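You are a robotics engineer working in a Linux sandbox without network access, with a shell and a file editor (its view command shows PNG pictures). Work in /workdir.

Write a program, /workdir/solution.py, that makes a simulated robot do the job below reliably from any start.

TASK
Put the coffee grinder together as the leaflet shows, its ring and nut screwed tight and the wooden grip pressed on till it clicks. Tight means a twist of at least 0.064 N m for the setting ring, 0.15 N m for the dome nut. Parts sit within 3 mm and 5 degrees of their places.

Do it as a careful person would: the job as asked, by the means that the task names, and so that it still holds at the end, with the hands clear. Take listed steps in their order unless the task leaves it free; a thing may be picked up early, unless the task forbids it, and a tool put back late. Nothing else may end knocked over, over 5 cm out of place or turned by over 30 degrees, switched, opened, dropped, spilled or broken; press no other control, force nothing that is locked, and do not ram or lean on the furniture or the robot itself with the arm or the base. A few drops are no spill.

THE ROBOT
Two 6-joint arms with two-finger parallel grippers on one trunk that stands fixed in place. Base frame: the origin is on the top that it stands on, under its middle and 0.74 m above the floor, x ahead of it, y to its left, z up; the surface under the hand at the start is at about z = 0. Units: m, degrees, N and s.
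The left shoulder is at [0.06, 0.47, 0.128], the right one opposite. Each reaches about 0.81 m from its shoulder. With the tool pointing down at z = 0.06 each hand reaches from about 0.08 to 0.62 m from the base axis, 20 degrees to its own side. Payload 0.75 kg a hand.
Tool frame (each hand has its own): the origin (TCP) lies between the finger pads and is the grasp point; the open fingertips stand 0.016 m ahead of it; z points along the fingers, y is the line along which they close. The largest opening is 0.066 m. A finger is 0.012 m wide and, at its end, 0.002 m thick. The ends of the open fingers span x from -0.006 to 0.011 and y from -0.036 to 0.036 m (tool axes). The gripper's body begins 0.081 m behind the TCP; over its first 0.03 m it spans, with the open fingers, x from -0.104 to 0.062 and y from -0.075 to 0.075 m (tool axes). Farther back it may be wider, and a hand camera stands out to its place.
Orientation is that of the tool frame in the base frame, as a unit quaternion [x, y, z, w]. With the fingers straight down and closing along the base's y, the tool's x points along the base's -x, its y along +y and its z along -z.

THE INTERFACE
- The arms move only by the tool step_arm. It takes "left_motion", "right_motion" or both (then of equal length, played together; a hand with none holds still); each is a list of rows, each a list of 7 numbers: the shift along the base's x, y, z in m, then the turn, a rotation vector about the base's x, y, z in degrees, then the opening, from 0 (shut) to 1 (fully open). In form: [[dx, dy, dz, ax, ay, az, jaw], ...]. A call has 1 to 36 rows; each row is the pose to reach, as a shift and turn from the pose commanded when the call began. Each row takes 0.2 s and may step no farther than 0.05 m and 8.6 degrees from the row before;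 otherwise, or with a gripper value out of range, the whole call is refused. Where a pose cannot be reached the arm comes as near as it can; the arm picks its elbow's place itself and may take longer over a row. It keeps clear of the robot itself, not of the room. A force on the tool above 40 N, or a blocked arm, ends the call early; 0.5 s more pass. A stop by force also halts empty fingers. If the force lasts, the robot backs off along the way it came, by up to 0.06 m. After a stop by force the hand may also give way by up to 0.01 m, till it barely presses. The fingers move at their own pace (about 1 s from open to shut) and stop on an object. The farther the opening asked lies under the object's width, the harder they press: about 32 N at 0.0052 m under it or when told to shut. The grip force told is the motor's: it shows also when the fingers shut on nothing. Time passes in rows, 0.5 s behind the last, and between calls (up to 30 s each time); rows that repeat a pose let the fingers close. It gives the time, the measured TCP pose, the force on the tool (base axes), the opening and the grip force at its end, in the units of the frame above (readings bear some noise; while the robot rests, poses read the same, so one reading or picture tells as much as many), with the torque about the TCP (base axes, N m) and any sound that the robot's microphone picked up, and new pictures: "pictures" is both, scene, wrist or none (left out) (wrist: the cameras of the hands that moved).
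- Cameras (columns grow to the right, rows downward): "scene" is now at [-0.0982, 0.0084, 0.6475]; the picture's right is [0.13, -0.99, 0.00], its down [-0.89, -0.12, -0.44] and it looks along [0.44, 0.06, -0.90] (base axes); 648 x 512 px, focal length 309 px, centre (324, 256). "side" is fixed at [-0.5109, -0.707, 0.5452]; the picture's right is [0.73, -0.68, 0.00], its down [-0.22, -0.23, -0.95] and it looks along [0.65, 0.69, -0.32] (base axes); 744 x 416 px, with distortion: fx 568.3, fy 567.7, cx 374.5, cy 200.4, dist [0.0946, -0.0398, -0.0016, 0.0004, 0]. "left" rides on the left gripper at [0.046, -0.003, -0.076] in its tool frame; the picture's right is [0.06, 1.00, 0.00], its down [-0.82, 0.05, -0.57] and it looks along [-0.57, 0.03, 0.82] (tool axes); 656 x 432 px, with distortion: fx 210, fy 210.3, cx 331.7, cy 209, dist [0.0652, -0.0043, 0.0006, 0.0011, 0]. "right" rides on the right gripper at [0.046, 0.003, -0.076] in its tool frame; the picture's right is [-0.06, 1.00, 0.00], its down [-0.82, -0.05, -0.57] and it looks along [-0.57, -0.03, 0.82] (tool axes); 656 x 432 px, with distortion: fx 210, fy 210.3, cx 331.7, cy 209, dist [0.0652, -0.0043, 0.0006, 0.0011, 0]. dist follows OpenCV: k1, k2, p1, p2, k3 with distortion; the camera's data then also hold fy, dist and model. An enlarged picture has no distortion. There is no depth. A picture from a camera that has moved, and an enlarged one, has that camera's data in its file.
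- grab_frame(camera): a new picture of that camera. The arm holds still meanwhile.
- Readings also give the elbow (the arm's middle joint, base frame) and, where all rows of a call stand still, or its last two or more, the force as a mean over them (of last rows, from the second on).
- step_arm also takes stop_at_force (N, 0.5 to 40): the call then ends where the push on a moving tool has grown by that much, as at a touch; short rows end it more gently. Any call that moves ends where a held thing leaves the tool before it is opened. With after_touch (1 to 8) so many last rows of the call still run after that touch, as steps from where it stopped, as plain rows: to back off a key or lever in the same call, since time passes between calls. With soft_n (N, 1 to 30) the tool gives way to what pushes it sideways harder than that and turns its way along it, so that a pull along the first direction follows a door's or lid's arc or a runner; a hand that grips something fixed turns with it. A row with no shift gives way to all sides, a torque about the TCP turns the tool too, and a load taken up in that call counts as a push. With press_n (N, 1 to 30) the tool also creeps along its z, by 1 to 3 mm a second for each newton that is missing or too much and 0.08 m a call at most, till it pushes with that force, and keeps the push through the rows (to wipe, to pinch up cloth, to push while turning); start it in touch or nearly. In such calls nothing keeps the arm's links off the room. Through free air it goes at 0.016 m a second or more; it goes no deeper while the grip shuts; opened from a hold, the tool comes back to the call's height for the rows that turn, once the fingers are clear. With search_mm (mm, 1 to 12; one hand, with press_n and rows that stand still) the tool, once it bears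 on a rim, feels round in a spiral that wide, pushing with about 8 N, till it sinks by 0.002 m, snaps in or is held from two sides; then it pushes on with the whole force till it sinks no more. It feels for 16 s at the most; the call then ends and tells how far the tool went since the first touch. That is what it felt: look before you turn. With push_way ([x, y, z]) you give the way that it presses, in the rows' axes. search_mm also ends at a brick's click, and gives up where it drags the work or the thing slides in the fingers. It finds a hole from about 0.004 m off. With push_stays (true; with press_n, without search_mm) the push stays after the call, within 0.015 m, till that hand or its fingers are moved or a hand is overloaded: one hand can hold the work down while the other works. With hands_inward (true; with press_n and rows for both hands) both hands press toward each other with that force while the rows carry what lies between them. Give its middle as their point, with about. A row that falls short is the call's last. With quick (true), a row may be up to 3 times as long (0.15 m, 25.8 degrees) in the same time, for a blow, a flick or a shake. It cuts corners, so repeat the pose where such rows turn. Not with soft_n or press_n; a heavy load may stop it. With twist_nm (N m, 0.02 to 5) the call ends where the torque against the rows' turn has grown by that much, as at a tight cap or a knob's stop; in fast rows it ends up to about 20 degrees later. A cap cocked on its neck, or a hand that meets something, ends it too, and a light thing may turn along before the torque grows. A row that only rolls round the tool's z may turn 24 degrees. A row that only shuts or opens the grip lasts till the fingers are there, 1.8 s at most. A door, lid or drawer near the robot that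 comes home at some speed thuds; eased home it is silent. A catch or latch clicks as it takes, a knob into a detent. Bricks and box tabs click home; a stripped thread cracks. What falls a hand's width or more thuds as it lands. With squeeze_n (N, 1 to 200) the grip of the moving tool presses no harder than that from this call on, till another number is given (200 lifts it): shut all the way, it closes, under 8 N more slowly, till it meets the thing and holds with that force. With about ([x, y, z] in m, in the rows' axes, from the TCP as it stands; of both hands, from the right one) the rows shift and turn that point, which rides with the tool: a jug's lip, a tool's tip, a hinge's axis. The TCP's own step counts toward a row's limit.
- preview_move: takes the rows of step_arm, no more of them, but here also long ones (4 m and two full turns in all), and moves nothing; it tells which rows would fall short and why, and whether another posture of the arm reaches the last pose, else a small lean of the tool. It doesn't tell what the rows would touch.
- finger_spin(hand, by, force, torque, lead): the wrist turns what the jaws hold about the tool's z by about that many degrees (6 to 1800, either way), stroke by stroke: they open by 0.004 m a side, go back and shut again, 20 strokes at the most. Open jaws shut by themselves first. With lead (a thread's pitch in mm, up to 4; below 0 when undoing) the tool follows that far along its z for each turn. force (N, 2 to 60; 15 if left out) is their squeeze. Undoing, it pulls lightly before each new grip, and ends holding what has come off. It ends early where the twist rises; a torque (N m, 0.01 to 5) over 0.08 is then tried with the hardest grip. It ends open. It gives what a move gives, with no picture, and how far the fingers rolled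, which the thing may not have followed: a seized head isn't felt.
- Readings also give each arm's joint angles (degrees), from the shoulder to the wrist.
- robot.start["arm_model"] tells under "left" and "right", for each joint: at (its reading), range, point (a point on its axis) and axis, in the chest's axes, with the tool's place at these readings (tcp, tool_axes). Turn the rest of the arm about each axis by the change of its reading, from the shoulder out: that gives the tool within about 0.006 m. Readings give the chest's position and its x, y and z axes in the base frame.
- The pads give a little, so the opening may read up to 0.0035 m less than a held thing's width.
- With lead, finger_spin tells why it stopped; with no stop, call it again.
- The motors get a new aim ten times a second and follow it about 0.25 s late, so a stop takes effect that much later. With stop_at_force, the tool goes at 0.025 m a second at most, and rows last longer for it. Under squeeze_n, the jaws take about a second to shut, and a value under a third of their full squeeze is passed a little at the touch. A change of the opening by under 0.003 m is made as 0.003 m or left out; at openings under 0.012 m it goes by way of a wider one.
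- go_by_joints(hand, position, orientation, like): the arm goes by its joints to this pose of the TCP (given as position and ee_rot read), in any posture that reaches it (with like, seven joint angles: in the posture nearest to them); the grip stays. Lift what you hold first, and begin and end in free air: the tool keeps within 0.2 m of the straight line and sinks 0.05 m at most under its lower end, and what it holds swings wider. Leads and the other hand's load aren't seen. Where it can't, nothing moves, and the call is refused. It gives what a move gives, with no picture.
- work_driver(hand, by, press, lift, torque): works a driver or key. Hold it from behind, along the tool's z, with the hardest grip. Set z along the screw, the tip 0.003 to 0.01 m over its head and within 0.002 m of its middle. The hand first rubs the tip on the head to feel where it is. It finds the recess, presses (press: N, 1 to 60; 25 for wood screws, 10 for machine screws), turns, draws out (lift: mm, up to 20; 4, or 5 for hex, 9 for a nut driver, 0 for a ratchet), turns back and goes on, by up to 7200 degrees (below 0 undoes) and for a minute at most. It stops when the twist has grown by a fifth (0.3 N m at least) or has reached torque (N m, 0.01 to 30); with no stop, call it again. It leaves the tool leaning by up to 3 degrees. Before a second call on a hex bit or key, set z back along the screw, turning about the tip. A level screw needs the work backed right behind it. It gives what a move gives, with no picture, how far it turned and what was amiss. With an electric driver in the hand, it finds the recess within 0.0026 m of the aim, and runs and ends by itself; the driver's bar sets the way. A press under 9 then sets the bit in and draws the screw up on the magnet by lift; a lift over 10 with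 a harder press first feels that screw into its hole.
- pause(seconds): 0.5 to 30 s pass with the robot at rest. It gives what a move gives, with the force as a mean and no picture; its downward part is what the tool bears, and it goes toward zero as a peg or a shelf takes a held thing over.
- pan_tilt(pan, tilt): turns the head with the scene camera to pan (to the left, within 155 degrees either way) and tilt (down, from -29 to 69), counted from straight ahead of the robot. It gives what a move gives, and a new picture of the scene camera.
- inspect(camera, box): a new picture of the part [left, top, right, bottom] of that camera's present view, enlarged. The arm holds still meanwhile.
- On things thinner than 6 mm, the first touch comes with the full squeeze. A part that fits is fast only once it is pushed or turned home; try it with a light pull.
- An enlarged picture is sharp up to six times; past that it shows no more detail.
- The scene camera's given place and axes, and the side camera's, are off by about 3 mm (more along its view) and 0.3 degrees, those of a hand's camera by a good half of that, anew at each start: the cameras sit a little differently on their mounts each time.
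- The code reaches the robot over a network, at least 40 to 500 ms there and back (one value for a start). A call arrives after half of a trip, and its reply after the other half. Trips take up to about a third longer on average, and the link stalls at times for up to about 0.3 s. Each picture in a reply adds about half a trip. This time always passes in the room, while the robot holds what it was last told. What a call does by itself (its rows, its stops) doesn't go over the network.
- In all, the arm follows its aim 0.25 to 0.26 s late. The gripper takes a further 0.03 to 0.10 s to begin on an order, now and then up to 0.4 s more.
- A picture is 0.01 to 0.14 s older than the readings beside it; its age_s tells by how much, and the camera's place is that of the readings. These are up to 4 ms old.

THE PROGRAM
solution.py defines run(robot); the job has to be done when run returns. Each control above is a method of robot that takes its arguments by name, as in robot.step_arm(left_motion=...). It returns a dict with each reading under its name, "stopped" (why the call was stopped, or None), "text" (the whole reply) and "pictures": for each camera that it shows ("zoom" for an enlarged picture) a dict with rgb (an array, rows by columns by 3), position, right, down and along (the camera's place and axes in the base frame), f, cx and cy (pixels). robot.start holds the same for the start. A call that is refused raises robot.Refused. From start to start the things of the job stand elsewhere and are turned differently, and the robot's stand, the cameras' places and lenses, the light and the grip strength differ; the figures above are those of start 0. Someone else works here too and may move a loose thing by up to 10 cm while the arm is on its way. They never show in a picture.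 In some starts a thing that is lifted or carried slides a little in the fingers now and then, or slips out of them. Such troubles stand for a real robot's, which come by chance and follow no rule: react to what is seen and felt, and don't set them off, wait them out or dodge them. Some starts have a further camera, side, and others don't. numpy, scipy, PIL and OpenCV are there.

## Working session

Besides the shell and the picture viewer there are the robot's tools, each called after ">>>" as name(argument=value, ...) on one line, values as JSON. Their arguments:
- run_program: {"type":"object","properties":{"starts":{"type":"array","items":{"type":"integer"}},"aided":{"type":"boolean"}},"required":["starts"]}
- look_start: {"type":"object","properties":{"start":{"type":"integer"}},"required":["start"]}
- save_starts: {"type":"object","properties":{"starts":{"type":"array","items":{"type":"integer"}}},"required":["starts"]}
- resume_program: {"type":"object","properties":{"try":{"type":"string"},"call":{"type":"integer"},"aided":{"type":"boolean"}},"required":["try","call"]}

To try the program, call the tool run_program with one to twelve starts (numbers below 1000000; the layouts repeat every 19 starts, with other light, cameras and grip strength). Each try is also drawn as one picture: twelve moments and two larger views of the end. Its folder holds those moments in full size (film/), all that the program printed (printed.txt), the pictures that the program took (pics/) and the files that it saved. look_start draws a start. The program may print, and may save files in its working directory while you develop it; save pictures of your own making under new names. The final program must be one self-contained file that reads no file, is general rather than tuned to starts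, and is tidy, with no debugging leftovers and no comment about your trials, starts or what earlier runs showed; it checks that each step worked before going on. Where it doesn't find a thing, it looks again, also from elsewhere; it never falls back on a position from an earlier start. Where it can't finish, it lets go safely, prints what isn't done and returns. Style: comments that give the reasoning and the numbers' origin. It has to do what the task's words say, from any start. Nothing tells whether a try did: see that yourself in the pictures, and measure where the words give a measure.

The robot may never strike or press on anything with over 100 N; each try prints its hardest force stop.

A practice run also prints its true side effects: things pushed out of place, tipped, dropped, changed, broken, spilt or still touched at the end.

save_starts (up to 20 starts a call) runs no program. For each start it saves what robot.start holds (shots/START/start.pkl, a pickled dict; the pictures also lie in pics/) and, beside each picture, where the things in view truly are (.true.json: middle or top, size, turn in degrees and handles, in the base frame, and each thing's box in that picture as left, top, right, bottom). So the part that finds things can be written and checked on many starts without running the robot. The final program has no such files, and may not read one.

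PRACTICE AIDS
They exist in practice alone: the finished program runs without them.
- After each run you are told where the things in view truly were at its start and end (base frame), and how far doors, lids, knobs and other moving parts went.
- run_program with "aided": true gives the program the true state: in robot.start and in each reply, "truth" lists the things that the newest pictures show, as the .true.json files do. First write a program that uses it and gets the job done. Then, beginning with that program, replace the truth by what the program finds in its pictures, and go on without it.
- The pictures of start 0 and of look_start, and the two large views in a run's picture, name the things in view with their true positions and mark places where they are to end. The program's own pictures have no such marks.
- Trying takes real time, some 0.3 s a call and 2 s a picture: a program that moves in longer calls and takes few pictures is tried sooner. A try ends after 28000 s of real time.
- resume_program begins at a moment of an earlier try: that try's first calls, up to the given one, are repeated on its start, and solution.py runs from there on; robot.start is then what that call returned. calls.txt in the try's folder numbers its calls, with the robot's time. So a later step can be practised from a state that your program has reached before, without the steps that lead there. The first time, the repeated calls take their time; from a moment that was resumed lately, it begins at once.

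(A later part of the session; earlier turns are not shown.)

View /workdir/pics/a.png

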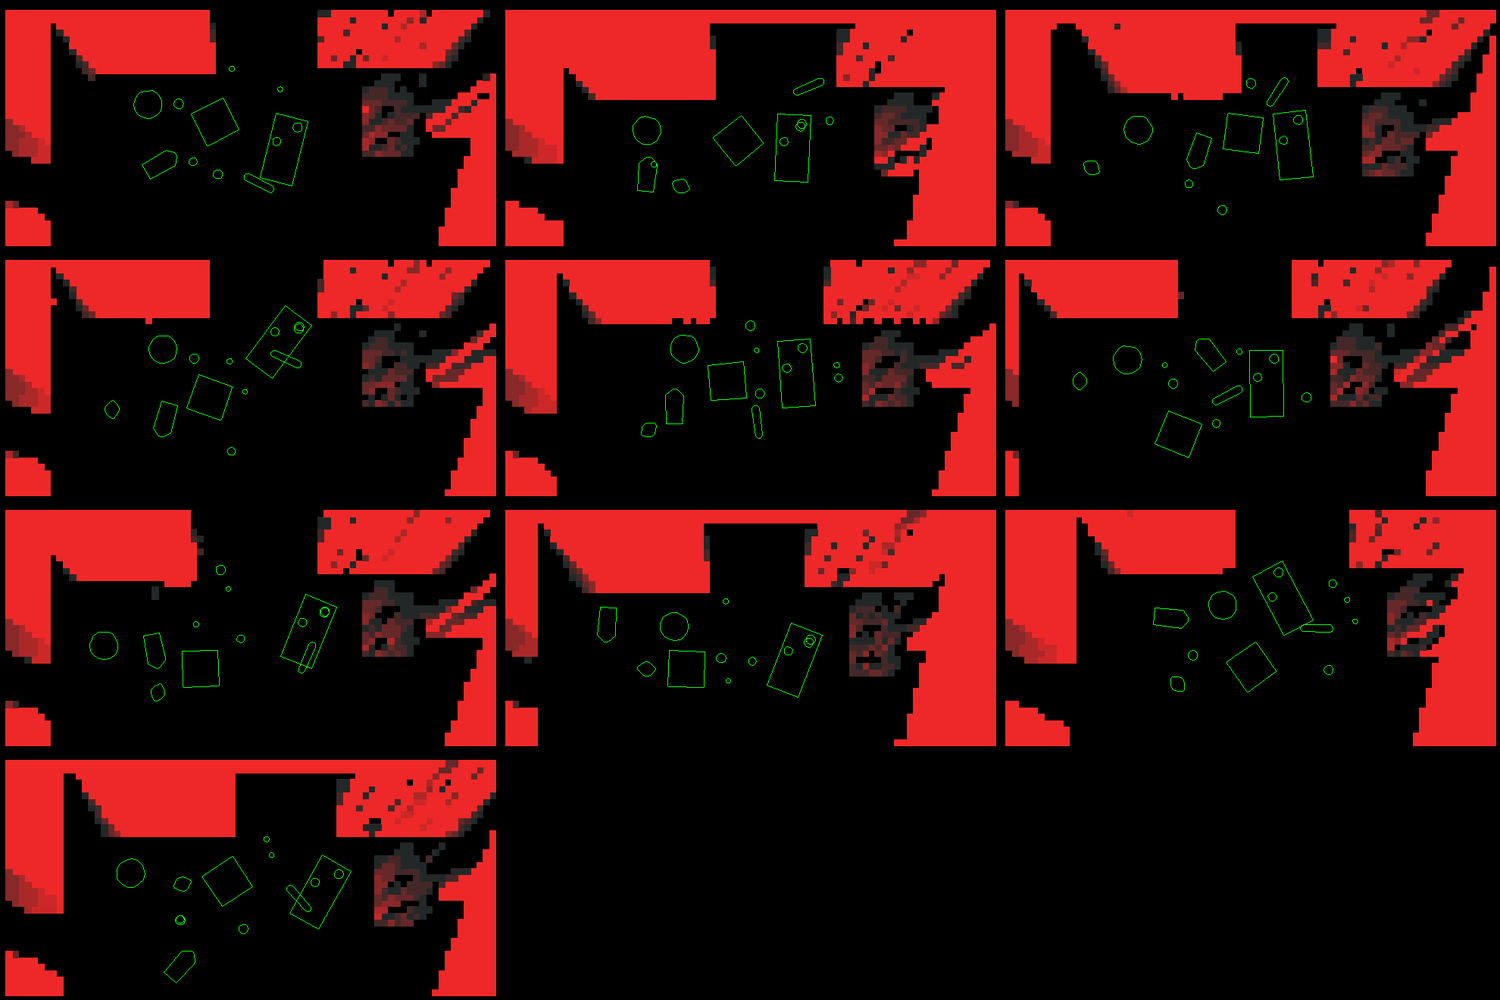

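```bash
cd /workdir/dev; wc -l src/*; cat src/10_geo.py src/20_vis.py
```

```text
    99 src/10_geo.py
   275 src/20_vis.py
   133 src/30_parts.py
    74 src/40_belief.py
   289 src/50_arm.py
   235 src/60_cell.py
   219 src/70_hands.py
   187 src/75_find.py
   122 src/78_room.py
   314 src/80_steps.py
    75 src/90_run.py
  2022 total
import contextlib
import copy
import functools
import itertools

import numpy as np
import cv2
from scipy.spatial.transform import Rotation

rad, deg, norm = np.radians, np.degrees, np.linalg.norm
MM = 0.001
UP = np.array([0.0, 0.0, 1.0])


# ---------------------------------------------------------------------------------------------
# Poses, as 4 x 4 matrices
# ---------------------------------------------------------------------------------------------

def rot(vector):
    return cv2.Rodrigues(np.asarray(vector, float))[0]


def rotvec(matrix):
    sine = np.array([matrix[2, 1] - matrix[1, 2], matrix[0, 2] - matrix[2, 0], matrix[1, 0] - matrix[0, 1]]) / 2
    if np.trace(matrix[:3, :3]) > 2.999:  # the filter asks for very many tiny turns
        return sine
    return Rotation.from_matrix(matrix[:3, :3]).as_rotvec()


def pose(position=(0, 0, 0), axes=None):
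    out = np.eye(4)
    out[:3, 3] = position
    if axes is not None:
        out[:3, :3] = axes
    return out


def rx(angle):
    c, s = np.cos(angle), np.sin(angle)
    return np.array([[1, 0, 0], [0, c, -s], [0, s, c]])


def ry(angle):
    c, s = np.cos(angle), np.sin(angle)
    return np.array([[c, 0, s], [0, 1, 0], [-s, 0, c]])


def rz(angle):
    c, s = np.cos(angle), np.sin(angle)
    return np.array([[c, -s, 0], [s, c, 0], [0, 0, 1]])


def inv(frame):
    return pose(-frame[:3, :3].T @ frame[:3, 3], frame[:3, :3].T)


def apply(frame, points):
    return np.asarray(points, float) @ frame[:3, :3].T + frame[:3, 3]


def shifted(frame, shift):
    return pose(frame[:3, 3] + shift, frame[:3, :3])


def nudged(frame, step, about=None):
    """The frame after a shift step[:3] and a turn step[3:] about a point (its origin if none is given)."""
    about = frame[:3, 3] if about is None else about
    turn = rot(step[3:])
    return pose(turn @ (frame[:3, 3] - about) + about + step[:3], turn @ frame[:3, :3])


def gap(start, end):
    """The step that takes one frame to another, in the form that nudged() takes."""
    return np.r_[end[:3, 3] - start[:3, 3], rotvec(end[:3, :3] @ start[:3, :3].T)]


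def wrap(angle, period=2 * np.pi):
    return (angle + period / 2) % period - period / 2


def unit(vector):
    return np.asarray(vector, float) / (norm(vector, axis=-1, keepdims=True) + 1e-12)


def bearing(vector):
    return np.arctan2(vector[1], vector[0])


def yaw_of(frame):
    return bearing(frame[:3, 0])


def lean_of(frame):
    return np.arccos(np.clip(frame[2, 2], -1, 1))


def turn_between(a, b):
    """The shortest rotation that takes the direction a to the direction b."""
    return rot(unit(np.cross(a, b)) * np.arctan2(norm(np.cross(a, b)), np.dot(a, b)))
# ---------------------------------------------------------------------------------------------
# Shapes. Each solid is a stack of closed contours (mm) with equally many corners.
# ---------------------------------------------------------------------------------------------

def circle(radius, z, n=40):
    # The corners stand a little proud, so that the polygon's mean radius is the true one.
    angle = np.arange(n) * 2 * np.pi / n
    radius = radius * (1 + (np.pi / n) ** 2 / 3)
    return np.column_stack([radius * np.cos(angle), radius * np.sin(angle), np.full(n, z)])


def lathe(profile, at=(0, 0, 0), n=40, axes=np.eye(3)):
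    """A turned solid; the profile of (radius, z) runs outward, up and back in."""
    return np.array([circle(r, z, n) for r, z in profile]) @ axes.T + at


def level(outline, z):
    return np.column_stack([outline, np.full(len(outline), z)])


def slab(x0, x1, y0, y1, z0, z1, bevel=0.0):
    def outline(inset):
        return np.array([(x0 + inset, y0 + inset), (x1 - inset, y0 + inset), (x1 - inset, y1 - inset), (x0 + inset, y1 - inset)])
    middle = np.tile([(x0 + x1) / 2, (y0 + y1) / 2], (4, 1))
    sides = [(0, z0), (0, z1 - bevel), (bevel, z1)] if bevel else [(0, z0), (0, z1)]
    return np.array([level(middle, z0)] + [level(outline(i), z) for i, z in sides] + [level(middle, z1)])


def onto_square(outline, half):
    """For each corner of an outline the point of a square on the same ray from the middle."""
    return outline * half / np.abs(outline).max(axis=1, keepdims=True)


class Shape:
    """A mesh that knows which of its edges show in a picture."""

    def __init__(self, *solids):
        corners, quads, edges, sides, self.solid_of = [], [], [], [], []
        v0 = f0 = 0
        for k, solid in enumerate(solids):
            m, n = solid.shape[:2]
            v = v0 + np.arange(m * n).reshape(m, n)
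            f = f0 + np.arange((m - 1) * n).reshape(m - 1, n)
            w = np.roll(v, -1, axis=1)
            corners.append(solid.reshape(-1, 3) * MM)
            quads.append(np.stack([v[:-1], w[:-1], w[1:], v[1:]], -1).reshape(-1, 4))
            around = np.r_[f[-1:], f, f[:1]] if np.allclose(solid[0], solid[-1]) else np.r_[f[:1], f, f[-1:]]
            edges += [np.stack([v[:-1], v[1:]], -1).reshape(-1, 2), np.stack([v[:-1], w[:-1]], -1).reshape(-1, 2)]
            sides += [np.stack([f, np.roll(f, 1, axis=1)], -1).reshape(-1, 2), np.stack([around[:-2], around[1:-1]], -1).reshape(-1, 2)]
            v0, f0 = v0 + m * n, f0 + (m - 1) * n
        self.corners, quads = np.concatenate(corners), np.concatenate(quads)
        edges, sides = np.concatenate(edges), np.concatenate(sides)
        q = self.corners[quads]
        across = np.cross(q[:, 2] - q[:, 0], q[:, 3] - q[:, 1])
        self.normals = unit(across * 1e6)
        self.offsets = np.sum(self.normals * q.mean(axis=1), axis=1)
        keep = (norm(np.diff(self.corners[edges], axis=1)[:, 0], axis=1) > 1e-6) & (norm(across, axis=1)[sides] > 1e-12).all(axis=1)
        bend = np.sum(self.normals[sides[:, 0]] * self.normals[sides[:, 1]], axis=1)
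        keep &= bend < 0.9999
        self.edges, self.sides, self.sharp = edges[keep], sides[keep], bend[keep] < np.cos(rad(38))
        triangles = np.r_[quads[:, [0, 1, 2]], quads[:, [0, 2, 3]]]
        t = self.corners[triangles]
        self.triangles = triangles[norm(np.cross(t[:, 1] - t[:, 0], t[:, 2] - t[:, 0]), axis=1) > 1e-12]
        low, high = self.corners.min(axis=0), self.corners.max(axis=0)
        self.middle, self.size = (low + high) / 2, high - low
        self.reach = norm(self.corners - self.middle, axis=1).max()

    def outline(self, eye, spacing):
        """Points on the creases and silhouettes that face the eye, and the edges' directions."""
        front = (self.normals @ eye > self.offsets)[self.sides]
        rim = front[:, 0] != front[:, 1]
        use = np.flatnonzero(rim | (front[:, 0] & self.sharp))
        a, b = self.corners[self.edges[use, 0]], self.corners[self.edges[use, 1]]
        length = norm(b - a, axis=1) * norm(np.cross(unit(b - a), unit(a - eye)), axis=1)
        end = np.cumsum(length)
        at = np.arange(spacing / 2, end[-1], spacing)
        k = np.searchsorted(end, at)
        share = 1 - (end[k] - at) / length[k]
        self.picked = use[k], share
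        outward = unit(self.normals[self.sides[use[k]]].sum(axis=1))
        return a[k] + share[:, None] * (b - a)[k], unit(b - a)[k], outward, rim[use[k]]

    def hides(self, eye, points):
        """Which points lie behind the shape, seen from the eye (all in the shape's frame)."""
        hidden = np.zeros(len(points), bool)
        rays, to_middle = points - eye, self.middle - eye
        near = np.flatnonzero(norm(np.cross(unit(rays), to_middle), axis=1) < self.reach)
        if not len(near):
            return hidden
        a, b, c = (self.corners - eye)[self.triangles].transpose(1, 0, 2)
        planes = np.array([np.cross(a, b), np.cross(b, c), np.cross(c, a)])
        volume = np.sum(planes[0] * c, axis=1)
        planes = (planes[:, volume < 0] / volume[volume < 0, None]).astype(np.float32)
        for chunk in np.array_split(near, 1 + len(near) // 200):
            # The ray as a mix of the corners' rays: no weight below zero means that it passes
            # through the triangle, and a sum above one that it ends behind it.
            u, v, w = rays[chunk].astype(np.float32) @ planes.transpose(0, 2, 1)
            hidden[chunk] = ((np.minimum(np.minimum(u, v), w) >= 0) & (u + v + w > 1.0005)).any(axis=1)
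        return hidden


class Picture:
    """A picture without distortion, its lens, and the camera's pose as the robot gives it."""

    def __init__(self, data):
        self.rgb = np.ascontiguousarray(data['rgb'])
        self.f = np.array([data['f'], data.get('fy', data['f'])], float)
        self.centre = np.array([data['cx'], data['cy']], float) - PIXEL_ORIGIN
        if 'dist' in data:
            lens = np.array([[self.f[0], 0, self.centre[0]], [0, self.f[1], self.centre[1]], [0, 0, 1]])
            self.rgb = cv2.undistort(self.rgb, lens, np.array(data['dist'], float))
        axes = np.column_stack([data['right'], data['down'], data['along']])
        self.pose = pose(data['position'], Rotation.from_matrix(axes).as_matrix())
        self.size = np.array(self.rgb.shape[1::-1])
        self._slopes, self._shrunk, self._maps = {}, {}, None

    def pixels(self, points):
        """Where points given in the camera's frame show."""
        return points[..., :2] / np.maximum(points[..., 2:], 1e-4) * self.f + self.centre

    def inside(self, pixels, margin=0):
        return ((pixels >= margin) & (pixels <= self.size - 1 - margin)).all(axis=-1)

    def slopes(self, blur):
        """The colours' change per pixel along x and y. The root lifts dark edges to match bright ones."""
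        if blur not in self._slopes:
            tone = cv2.GaussianBlur(np.sqrt(self.rgb.astype(np.float32) + 12), (0, 0), blur)
            self._slopes[blur] = [cv2.Scharr(tone, cv2.CV_32F, *axis) * (blur / 32) for axis in ((1, 0), (0, 1))]
        return self._slopes[blur]

    def edge_strength(self, pixels, normals, blur):
        """How sharply the colour changes across given lines at given pixels, less any change along them."""
        grid = pixels.astype(np.float32)
        gx, gy = (cv2.remap(g, grid[..., 0], grid[..., 1], cv2.INTER_LINEAR) for g in self.slopes(blur))
        nx, ny = normals[:, None, :1].astype(np.float32), normals[:, None, 1:].astype(np.float32)
        return np.maximum(norm(gx * nx + gy * ny, axis=-1) - 1.5 * norm(gy * nx - gx * ny, axis=-1), 0)

    def shrunk(self, by):
        if by not in self._shrunk:
            small = self._shrunk[by] = copy.copy(self)
            small.size, small.f, small.centre = self.size // by, self.f / by, (self.centre + 0.5) / by - 0.5
            small.rgb = cv2.resize(self.rgb[:small.size[1] * by, :small.size[0] * by], tuple(small.size), interpolation=cv2.INTER_AREA)
            small._slopes, small._shrunk, small._maps = {}, {}, None
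        return self._shrunk[by]

    def edge_maps(self):
        """For eight directions, where an edge runs that way, spread by a pixel. The mean of the
        surroundings is taken off, so that print and wood grain don't fit everything."""
        if self._maps is None:
            gx, gy = self.slopes(0.8)
            xx, xy, yy = (np.sum(a * b, axis=2) for a, b in ((gx, gx), (gx, gy), (gy, gy)))
            self._maps = []
            for angle in np.arange(8) * np.pi / 8:
                c, s = np.cos(angle), np.sin(angle)
                across = np.maximum(c * c * xx + 2 * c * s * xy + s * s * yy, 0)
                strength = np.maximum(np.sqrt(across) - 1.3 * np.sqrt(np.maximum(xx + yy - across, 0)), 0)
                clear = strength / (strength + 2 * EDGE_FLOOR)
                clear = cv2.GaussianBlur(cv2.dilate(clear, np.ones((3, 3))), (0, 0), 0.6) + clear
                self._maps.append((clear - 0.7 * cv2.blur(clear, (15, 15))).astype(np.float32))
            self._maps = np.array(self._maps)
        return self._maps


PIXEL_ORIGIN = 0.5


class Outline:
    """The points of a shape's edges that a camera can see. All poses are in the camera's frame."""

    def __init__(self, picture, shape, frame, others=(), step=4.0, most=500):
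        self.picture = picture
        eye = inv(frame)[:3, 3]
        spacing = step * norm(shape.middle - eye) / picture.f[0]
        points, along, outward, rim = shape.outline(eye, spacing)
        self.picked = shape.picked
        seen = apply(frame, points)
        keep = np.flatnonzero(picture.inside(picture.pixels(seen), 3) & (seen[:, 2] > 0.01))
        keep = keep[::1 + len(keep) // (2 * most)]
        lifted = points + 0.12 * MM * outward
        keep = keep[~shape.hides(eye, lifted[keep])]
        self.whole = len(keep)
        for other, other_frame in others:
            back = inv(other_frame)
            keep = keep[~other.hides(back[:3, 3], apply(back @ frame, lifted[keep]))]
        self.keep = keep
        self.points, self.along, self.rim = points[keep], along[keep], rim[keep]

    def project(self, frame):
        """The points in the camera's frame, their pixels and the edges' normals in the picture."""
        seen = apply(frame, self.points)
        pixels = self.picture.pixels(seen)
        tangent = unit(self.picture.pixels(seen + 1e-4 * self.along @ frame[:3, :3].T) - pixels)
        return seen, pixels, tangent[:, ::-1] * [-1, 1]

    def match(self, frame, radius, blur):
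        """For each point the likeliest edge across it: how far off it lies, its weight, and how
        that distance changes as the point moves."""
        seen, pixels, normals = self.project(frame)
        offsets = np.linspace(-radius, radius, 2 * int(np.ceil(radius / max(0.5, blur / 2))) + 1)
        strength = self.picture.edge_strength(pixels[:, None] + offsets[:, None] * normals[:, None], normals, blur)
        before, here, after = strength[:, :-2], strength[:, 1:-1], strength[:, 2:]
        clear = here ** 2 / (here ** 2 + EDGE_FLOOR ** 2)
        merit = ((here > before) & (here >= after)) * clear * here ** 0.3 * np.exp(-2.5 * (offsets[1:-1] / radius) ** 2)
        rows, best = np.arange(len(pixels)), merit.argmax(axis=1)
        b, h, a = before[rows, best], here[rows, best], after[rows, best]
        distance = offsets[best + 1] + (offsets[1] - offsets[0]) * np.clip((a - b) / (2 * (2 * h - a - b) + 1e-9), -0.5, 0.5)
        weight = clear[rows, best] * (merit[rows, best] > 0)
        flat = normals * self.picture.f / seen[:, 2:]
        gain = np.column_stack([flat, -np.sum(flat * seen[:, :2], axis=1) / seen[:, 2]])
        return seen, distance, weight, gain


EDGE_FLOOR = 0.12
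SHAPE_ERROR = 0.2 * MM


def spread(shift, turn, axes=np.eye(3)):
    """A pose's covariance from its standard deviations (mm, degrees) along the given axes."""
    both = np.kron(np.eye(2), axes[:3, :3])
    return both @ np.diag(np.r_[np.ones(3) * shift * MM, np.ones(3) * rad(turn)] ** 2) @ both.T


def search(picture, shape, frames, radius, others=(), count=3):
    """Slides the outlines of the shape at the given poses over the picture, by up to the radius (m).
    Gives the best places as (score, pose)."""
    found = []
    for frame in frames:
        middle = apply(frame, shape.middle)
        scale = picture.f[0] / middle[2]
        small = picture.shrunk(int(max(1, min(scale * shape.reach / 22, scale * 1.5 * MM))))
        outline = Outline(small, shape, frame, others, step=1.5, most=120)
        if len(outline.points) < 12:
            continue
        _, pixels, normals = outline.project(frame)
        r = int(radius * small.f[0] / middle[2]) + 1
        maps = np.pad(small.edge_maps(), ((0, 0), (r, r), (r, r)))
        bins = np.round(np.arctan2(normals[:, 1], normals[:, 0]) / (np.pi / 8)).astype(int) % 8
        score = np.zeros((2 * r + 1, 2 * r + 1), np.float32)
        for k, (u, v) in zip(bins, np.round(pixels).astype(int)):
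            score += maps[k, v:v + 2 * r + 1, u:u + 2 * r + 1]
        rows, columns = np.nonzero(score == cv2.dilate(score, np.ones((5, 5))))
        for k in np.argsort(-score[rows, columns])[:count]:
            ray = middle / middle[2] + np.r_[(columns[k] - r, rows[k] - r) / small.f, 0]
            found.append((score[rows[k], columns[k]] / len(bins), shifted(frame, unit(ray) * norm(middle) - middle)))
    return sorted(found, key=lambda item: -item[0])[:count]


def refine(pictures, shape, frame, expected, doubt, others=(), slack=2 * MM):
    """Draws the shape's outline onto the edges in pictures taken from one place, from as far as the
    slack (m), while the expected pose pulls on it as its covariance says.
    Gives the pose, the share of the outline that lies on an edge, and what the pictures add to the
    inverse covariance."""
    prior = np.linalg.inv(doubt)
    scales = [p.f[0] / apply(frame, shape.middle)[2] for p in pictures]
    while True:
        last = slack * max(scales) <= 2.5
        outlines = [Outline(p, shape, frame, others) for p in pictures]
        outlines = [(o, max(slack * scale, 2.5)) for o, scale in zip(outlines, scales) if len(o.points) > 8]
        if not outlines:
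            return frame, 0.0, np.zeros((6, 6))
        for _ in range(3):
            told, pull, on_edge = np.zeros((6, 6)), np.zeros(6), []
            for outline, radius in outlines:
                seen, distance, weight, gain = outline.match(frame, radius, 0.8 if radius < 5 else 1.5 if radius < 12 else 3.0)
                slope = np.hstack([gain, np.cross(seen - frame[:3, 3], gain)])
                on_edge.append(weight * (np.abs(distance) < 1.5))
                # Neighbouring points err together, so a whole outline counts as some 40 readings.
                noise = (0.25 * radius) ** 2 + (SHAPE_ERROR * max(scales)) ** 2
                weight = weight / (1 + (distance / (0.3 * radius)) ** 2) / noise * min(1, 40 / len(weight))
                told += slope.T @ (weight[:, None] * slope)
                pull += slope.T @ (weight * distance)
            frame = nudged(frame, np.linalg.solve(told + prior, pull + prior @ gap(frame, expected)))
        if last:
            return frame, np.concatenate(on_edge).mean(), told
        slack /= 2
```

```bash
cd /workdir/dev; cat src/30_parts.py src/40_belief.py
```

```text
# ---------------------------------------------------------------------------------------------
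# The parts. Sizes (mm) are measured from pictures; each part's origin is the middle of its foot.
# ---------------------------------------------------------------------------------------------

def body_solids():
    notch = np.arcsin(5 / 24)
    angles = np.r_[np.linspace(notch, np.pi / 4, 5), np.linspace(np.pi / 4, 3 * np.pi / 4, 13)[1:-1],
                   np.linspace(3 * np.pi / 4, np.pi - notch, 5)]
    half = np.r_[[(31, -5), (31, 5)], 24 * np.column_stack([np.cos(angles), np.sin(angles)])]
    pocket = np.r_[half, -half]
    edge = onto_square(pocket, 56)
    top = np.array([level(onto_square(pocket, 40), 75), level(edge, 75), level(edge, 88.8), level(pocket, 88.8),
                    level(pocket, 75), level(pocket * 0, 75)])
    rounded = np.array([(rz(k * np.pi / 2) @ ((57, 57, 0) + rz(angle) @ (3, 0, 0)))[:2] for k in range(4) for angle in rad([0, 30, 60, 90])])
    plate = np.array([level(rounded * half / 60, z) for half, z in
                      ((0, 0), (57, 0), (58.5, 0.4), (59.6, 1.5), (60, 3), (60, 9), (59.6, 10.5), (58.5, 11.6), (57, 12), (0, 12))])
    pin = [(0, 88.8), (3, 88.8), (3, 95), (1.7, 98), (0, 98)]
    return [plate, top, slab(-48, -28.1, -48, 48, 12, 47.8), slab(28.1, 48, -48, 48, 12, 47.8), slab(-29, 29, 40, 47.9, 11, 49),
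            slab(-48, 48, -48, 48, 47.8, 74.5), slab(-25, 25, -48.3, -47, 53.5, 69), lathe([(12, 75), (12, 75.2), (6.2, 75.2), (6.2, 75)], n=24),
            lathe(pin, (0, 40.1, 0), 12), lathe(pin, (0, -40.1, 0), 12)]


def drawer_solids():
    def wall(side, end):
        return np.array([(-26.85 + side, -29.6 + end), (26.85 - side, -29.6 + end), (26.85 - side, 56.6 - end), (-26.85 + side, 56.6 - end)])
    outer, inner = wall(0, 0), wall(3.3, 4.2)
    box = np.array([level(outer * 0, 0.4), level(outer, 0.4), level(outer, 33.8), level(inner, 33.8), level(inner, 3.2), level(inner * 0, 3.2)])
    knob = lathe([(0, 36.2), (3.8, 36.2), (3.8, 44.2), (8.6, 47.2), (8.6, 54.5), (5.6, 56.5), (0, 56.5)], (0, 0, 21.8), 20, rx(np.pi / 2))
    return [box, slab(-29.5, 29.5, -36.2, -29.6, 0, 40.4), knob]


def burr_solids():
    return [lathe([(16.9, 0), (22, 0), (23, 1), (23, 23), (22, 24), (16.9, 24), (16.9, 0)]),
            slab(22, 29.4, -3.7, 3.7, 0.2, 8.3), slab(-29.4, -22, -3.7, 3.7, 0.2, 8.3)]


def shaft_solids():
    return [lathe([(0, 0), (4.5, 0), (4.5, 20), (14.85, 20), (14.85, 21.5), (8.5, 42), (4.95, 42), (4.95, 114.3), (3.95, 115.3), (0, 115.3)], n=24),
            slab(-3.4, 3.4, -3.4, 3.4, 115.3, 124), lathe([(0, 124), (2.95, 124), (2.95, 133), (1.95, 134), (0, 134)], n=20)]


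def hopper_solids():
    eyelet = [(3.6, 0), (8, 0), (8, 2.6), (3.6, 2.6), (3.6, 0)]
    return [lathe([(24.1, 0), (28, 0), (28, 11), (37, 21.4), (46.9, 44), (46.9, 46), (45.1, 46), (35, 21.4), (24, 11), (24.1, 10), (24.1, 0)], n=48),
            lathe([(5.4, 32), (10.8, 32), (10.8, 52), (7.1, 52), (7.1, 60), (5.4, 60), (5.4, 32)], n=28),
            slab(9, 43.4, -4.8, 4.8, 38.6, 44.8), slab(-43.4, -9, -4.8, 4.8, 38.6, 44.8),
            lathe(eyelet, (0, 40, 0), 20), lathe(eyelet, (0, -40, 0), 20), slab(-5, 5, 26, 35, 0, 2.6), slab(-5, 5, -35, -26, 0, 2.6)]


def tube(inner, outer, height):
    return lathe([(inner, 0), (outer, 0), (outer, height), (inner, height), (inner, 0)], n=32)


def crank_solids():
    hub = circle(12, 0, 32)[:, :2]
    hole = onto_square(hub, 3.9)
    return [np.array([level(hole, 0), level(hub, 0), level(hub, 8), level(hole, 8), level(hole, 0)]), slab(10, 76, -5.5, 5.5, 0.3, 7.8),
            lathe([(0, 0), (10.8, 0), (10.8, 7.9), (0, 7.9)], (85, 0, 0), 32),
            lathe([(0, 7.9), (3.4, 7.9), (3.4, 23.3), (2.4, 24.8), (0, 24.8)], (85, 0, 0), 16)]


def board_solids():
    return [slab(-54.8, 54.8, -109.7, 109.7, 0, 8), lathe([(0, 8), (14.7, 8), (14.7, 28), (0, 28)], (25, 80, 0), 24),
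            lathe([(0, 8), (4.3, 8), (4.3, 20), (0, 20)], (-30, 80, 0), 16), slab(10, 40, -7, 1, 8, 16), slab(10, 40, -84, -76, 8, 16)]


def post(radius, z0, z1, x=0, y=0):
    """Obstacles are upright blocks with rounded corners: middle, half size and the corners' radius."""
    return np.array([x, y, (z0 + z1) / 2, radius, radius, (z1 - z0) / 2, radius]) * MM


def block(x0, x1, y0, y1, z0, z1):
    return np.array([(x0 + x1) / 2, (y0 + y1) / 2, (z0 + z1) / 2, (x1 - x0) / 2, (y1 - y0) / 2, (z1 - z0) / 2, 0]) * MM


class Part:
    """A thing's look and bulk, and how it is held: the point that comes between the fingertips, its
    width there, and the ways that the hand may face (degrees from the part's x; any, if none are given).
    Its seat is the height of its foot over the body's when it has been put on."""

    def __init__(self, name, solids, blocks, hold=(0, 0, 0), width=0, facings=None, repeats=0, seat=0):
        self.name, self.shape, self.blocks = name, Shape(*solids), np.array(blocks)
        self.hold, self.width, self.seat = np.array(hold) * MM, width * MM, seat * MM
        self.facings = rad(np.arange(0, 360, 15) if facings is None else facings)
        self.repeats = repeats  # how often it looks the same in one turn; 0 for a round part
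        self.yaws = np.linspace(0, 2 * np.pi, repeats or 24, endpoint=False)
        corners = np.unique(np.round(self.shape.corners / (4 * MM)), axis=0, return_index=True)[1]
        self.hull = self.shape.corners[corners[::1 + len(corners) // 120]]
        self.height = self.shape.size[2]
        self.stances = [np.eye(3)]

    def __repr__(self):
        return self.name


BODY = Part('grinder body', body_solids(), [block(-60, 60, -60, 60, 0, 12), block(-56, 56, -56, 56, 0, 89), post(3, 89, 98, y=40), post(3, 89, 98, y=-40)],
            (0, 40, 80), 32, (0, 180), repeats=1)
DRAWER = Part('grounds drawer', drawer_solids(), [block(-27, 27, -30, 57, 0, 34), block(-30, 30, -36, -30, 0, 41), block(-9, 9, -57, -36, 13, 31)],
              (0, -2, 28), 53.7, (90, -90), repeats=1, seat=12)
BURR = Part('ring burr', burr_solids(), [post(23, 0, 24), block(-29.5, 29.5, -4, 4, 0, 8.5)], (0, 0, 17.5), 46, repeats=2, seat=75)
SHAFT = Part('burr shaft', shaft_solids(), [post(5, 0, 134), post(15, 20, 42)], (0, 0, 100), 10, repeats=4, seat=54)
SPRING = Part('spring', [tube(6.4, 7.8, 23.5)], [post(8, 0, 24)], (0, 0, 12), 16, seat=98)
HOPPER = Part('copper hopper', hopper_solids(), [post(47, 0, 46), post(11, 32, 52), post(7, 52, 60)], (0, 0, 40), 21.6, (0, 180), repeats=2, seat=88.8)
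RING = Part('setting ring', [lathe([(7.5, 0), (15.5, 0), (15.5, 10.2), (12.9, 10.2), (12.9, 13), (5.95, 13), (5.95, 10.5), (7.5, 10), (7.5, 0)], n=32)],
            [post(15.5, 0, 10), post(13, 10, 13)], (0, 0, 3.5), 31, seat=143.5)
WASHER = Part('star washer', [tube(5.96, 11.3, 4)] + [slab(11, 14.1, -1.66, 1.66, 0, 4) @ rz(k * np.pi / 4).T for k in range(8)],
              [post(14.2, 0, 4)], (0, 0, 0.5), 27, np.arange(8) * 45 + 22.5, repeats=8, seat=152.2)
SPACER = Part('spacer', [lathe([(6.3, 0), (8.95, 0), (8.95, 12.5), (8.55, 12.9), (6.3, 12.9), (5.5, 12.1), (5.5, 0.8), (6.3, 0)], n=32)],
              [post(9, 0, 13)], (0, 0, 4.5), 18, seat=156.2)
CRANK = Part('crank', crank_solids(), [post(12, 0, 8), block(0, 85, -5.5, 5.5, 0, 8), post(11, 0, 8, x=85), post(3.5, 8, 25, x=85)],
             (40, 0, 3), 11, (0, 180), repeats=1, seat=169.3)
NUT = Part('dome nut', [lathe([(0, 0), (12.75, 0), (12.75, 11.5), (10.9, 11.5), (9.6, 15.9), (5, 18), (0, 19)], n=32)],
           [post(13, 0, 19)], (0, 0, 4), 25.5, seat=183.7)
GRIP = Part('wooden grip', [lathe([(0, 0), (8.95, 0), (8.2, 10.8), (12.8, 15.8), (14.9, 18.9), (15.15, 27.1), (14.4, 28.8), (8, 35), (0, 36)], n=32)],
            [post(9, 0, 12), post(15.5, 12, 36)], (0, 0, 20), 30.2, seat=177.3)
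BOARD = Part('parts board', board_solids(), [block(-55, 55, -110, 110, 0, 8), post(15, 8, 29, 25, 80), post(4.5, 8, 24, -30, 80), post(8, 8, 18, -30, 20),
                                             post(4.5, 8, 28, -30, 20), block(10, 40, -7, 1, 8, 16), block(10, 40, -84, -76, 8, 16)], repeats=1)
PARTS = [BODY, DRAWER, BURR, SHAFT, SPRING, HOPPER, RING, WASHER, SPACER, CRANK, NUT, GRIP]


def finger_section(z, opening):
    """A finger's cross section (mm, tool frame). It is a wedge, and its inner face falls back behind the tip."""
    back = 16 - z
    inner, outer = opening / MM / 2 + 0.1 * back, opening / MM / 2 + min(0.62 + 0.48 * back, 34)
    x0, x1 = -1.5 - 0.36 * back, 8.6 + 0.19 * back + 0.5 * max(back - 60, 0)
    return np.array([(x0, inner, z), (x1, inner, z), (x1, outer, z), (x0, outer, z)])


@functools.cache
def fingers(opening, length=90):
    sections = [finger_section(16 - back, opening) for back in sorted({length, min(length, 60), 0}, reverse=True)]
    solid = np.array(sections + [np.tile(sections[-1].mean(axis=0), (4, 1))])
    return Shape(solid, (solid * [1, -1, 1])[:, ::-1])
# ---------------------------------------------------------------------------------------------
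# What is known, and how well
# ---------------------------------------------------------------------------------------------

class Noting(dict):
    """Values that note which of them are read."""

    def __init__(self, values):
        super().__init__(values)
        self.read = set()

    def __getitem__(self, key):
        self.read.add(key)
        return super().__getitem__(key)


class Belief:
    """An extended Kalman filter over named poses and six-vectors. The parts, the cameras' mounts and
    the arms' errors are all in it, so each picture of a part also calibrates the arm that took it."""

    def __init__(self):
        self.values, self.slots, self.cov = {}, {}, np.zeros((0, 0))

    def put(self, key, value, cov):
        if key not in self.slots:
            self.slots[key] = slice(len(self.cov), len(self.cov) + 6)
            self.cov = np.pad(self.cov, (0, 6))
        slot = self.slots[key]
        self.values[key] = value
        self.cov[slot, :] = self.cov[:, slot] = 0
        self.cov[slot, slot] = cov

    def loosen(self, key, cov, pivot=(0, 0, 0)):
        """Adds doubt to a pose; its turns are about a point of the thing itself."""
        lever = np.eye(6)
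        lever[:3, 3:] = np.cross(np.eye(3), self.values[key][:3, :3] @ pivot)
        self.cov[self.slots[key], self.slots[key]] += lever @ cov @ lever.T

    @staticmethod
    def moved(value, step):
        return nudged(value, step) if value.ndim == 2 else value + step

    def linear(self, function):
        """The pose that the function makes of the values, and how it changes with them."""
        values = Noting(self.values)
        frame, slope = function(values), np.zeros((6, len(self.cov)))
        for key in values.read:
            steps = [function({**self.values, key: self.moved(self.values[key], step)}) for step in np.eye(6) * 1e-4]
            slope[:, self.slots[key]] = np.transpose([gap(frame, step) for step in steps]) / 1e-4
        return frame, slope

    def expect(self, function):
        frame, slope = self.linear(function)
        return frame, slope @ self.cov @ slope.T

    def derive(self, key, function):
        """Replaces a pose by a function of the values, as when a part changes hands."""
        frame, slope = self.linear(function)
        slot, shared = self.slots[key], slope @ self.cov
        self.values[key] = frame
        self.cov[slot, :], self.cov[:, slot] = shared, shared.T
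        self.cov[slot, slot] = shared @ slope.T

    def learn(self, function, seen, told, pull=np.zeros(6), slop=np.zeros((6, 6))):
        """Takes in that the function's pose is near the one seen, with the inverse covariance told.
        The pull is the likelihood's gradient there, and the slop what the function leaves out."""
        before, change = self.values, np.zeros(len(self.cov))
        for _ in range(3):
            frame, slope = self.linear(function)
            gain = self.cov @ slope.T @ np.linalg.inv(np.eye(6) + told @ (slope @ self.cov @ slope.T + slop))
            change = gain @ (told @ (gap(frame, seen) + slope @ change) + pull)
            self.values = {key: self.moved(value, change[self.slots[key]]) for key, value in before.items()}
        self.cov = self.cov - gain @ told @ slope @ self.cov
        self.cov = (self.cov + self.cov.T) / 2
```

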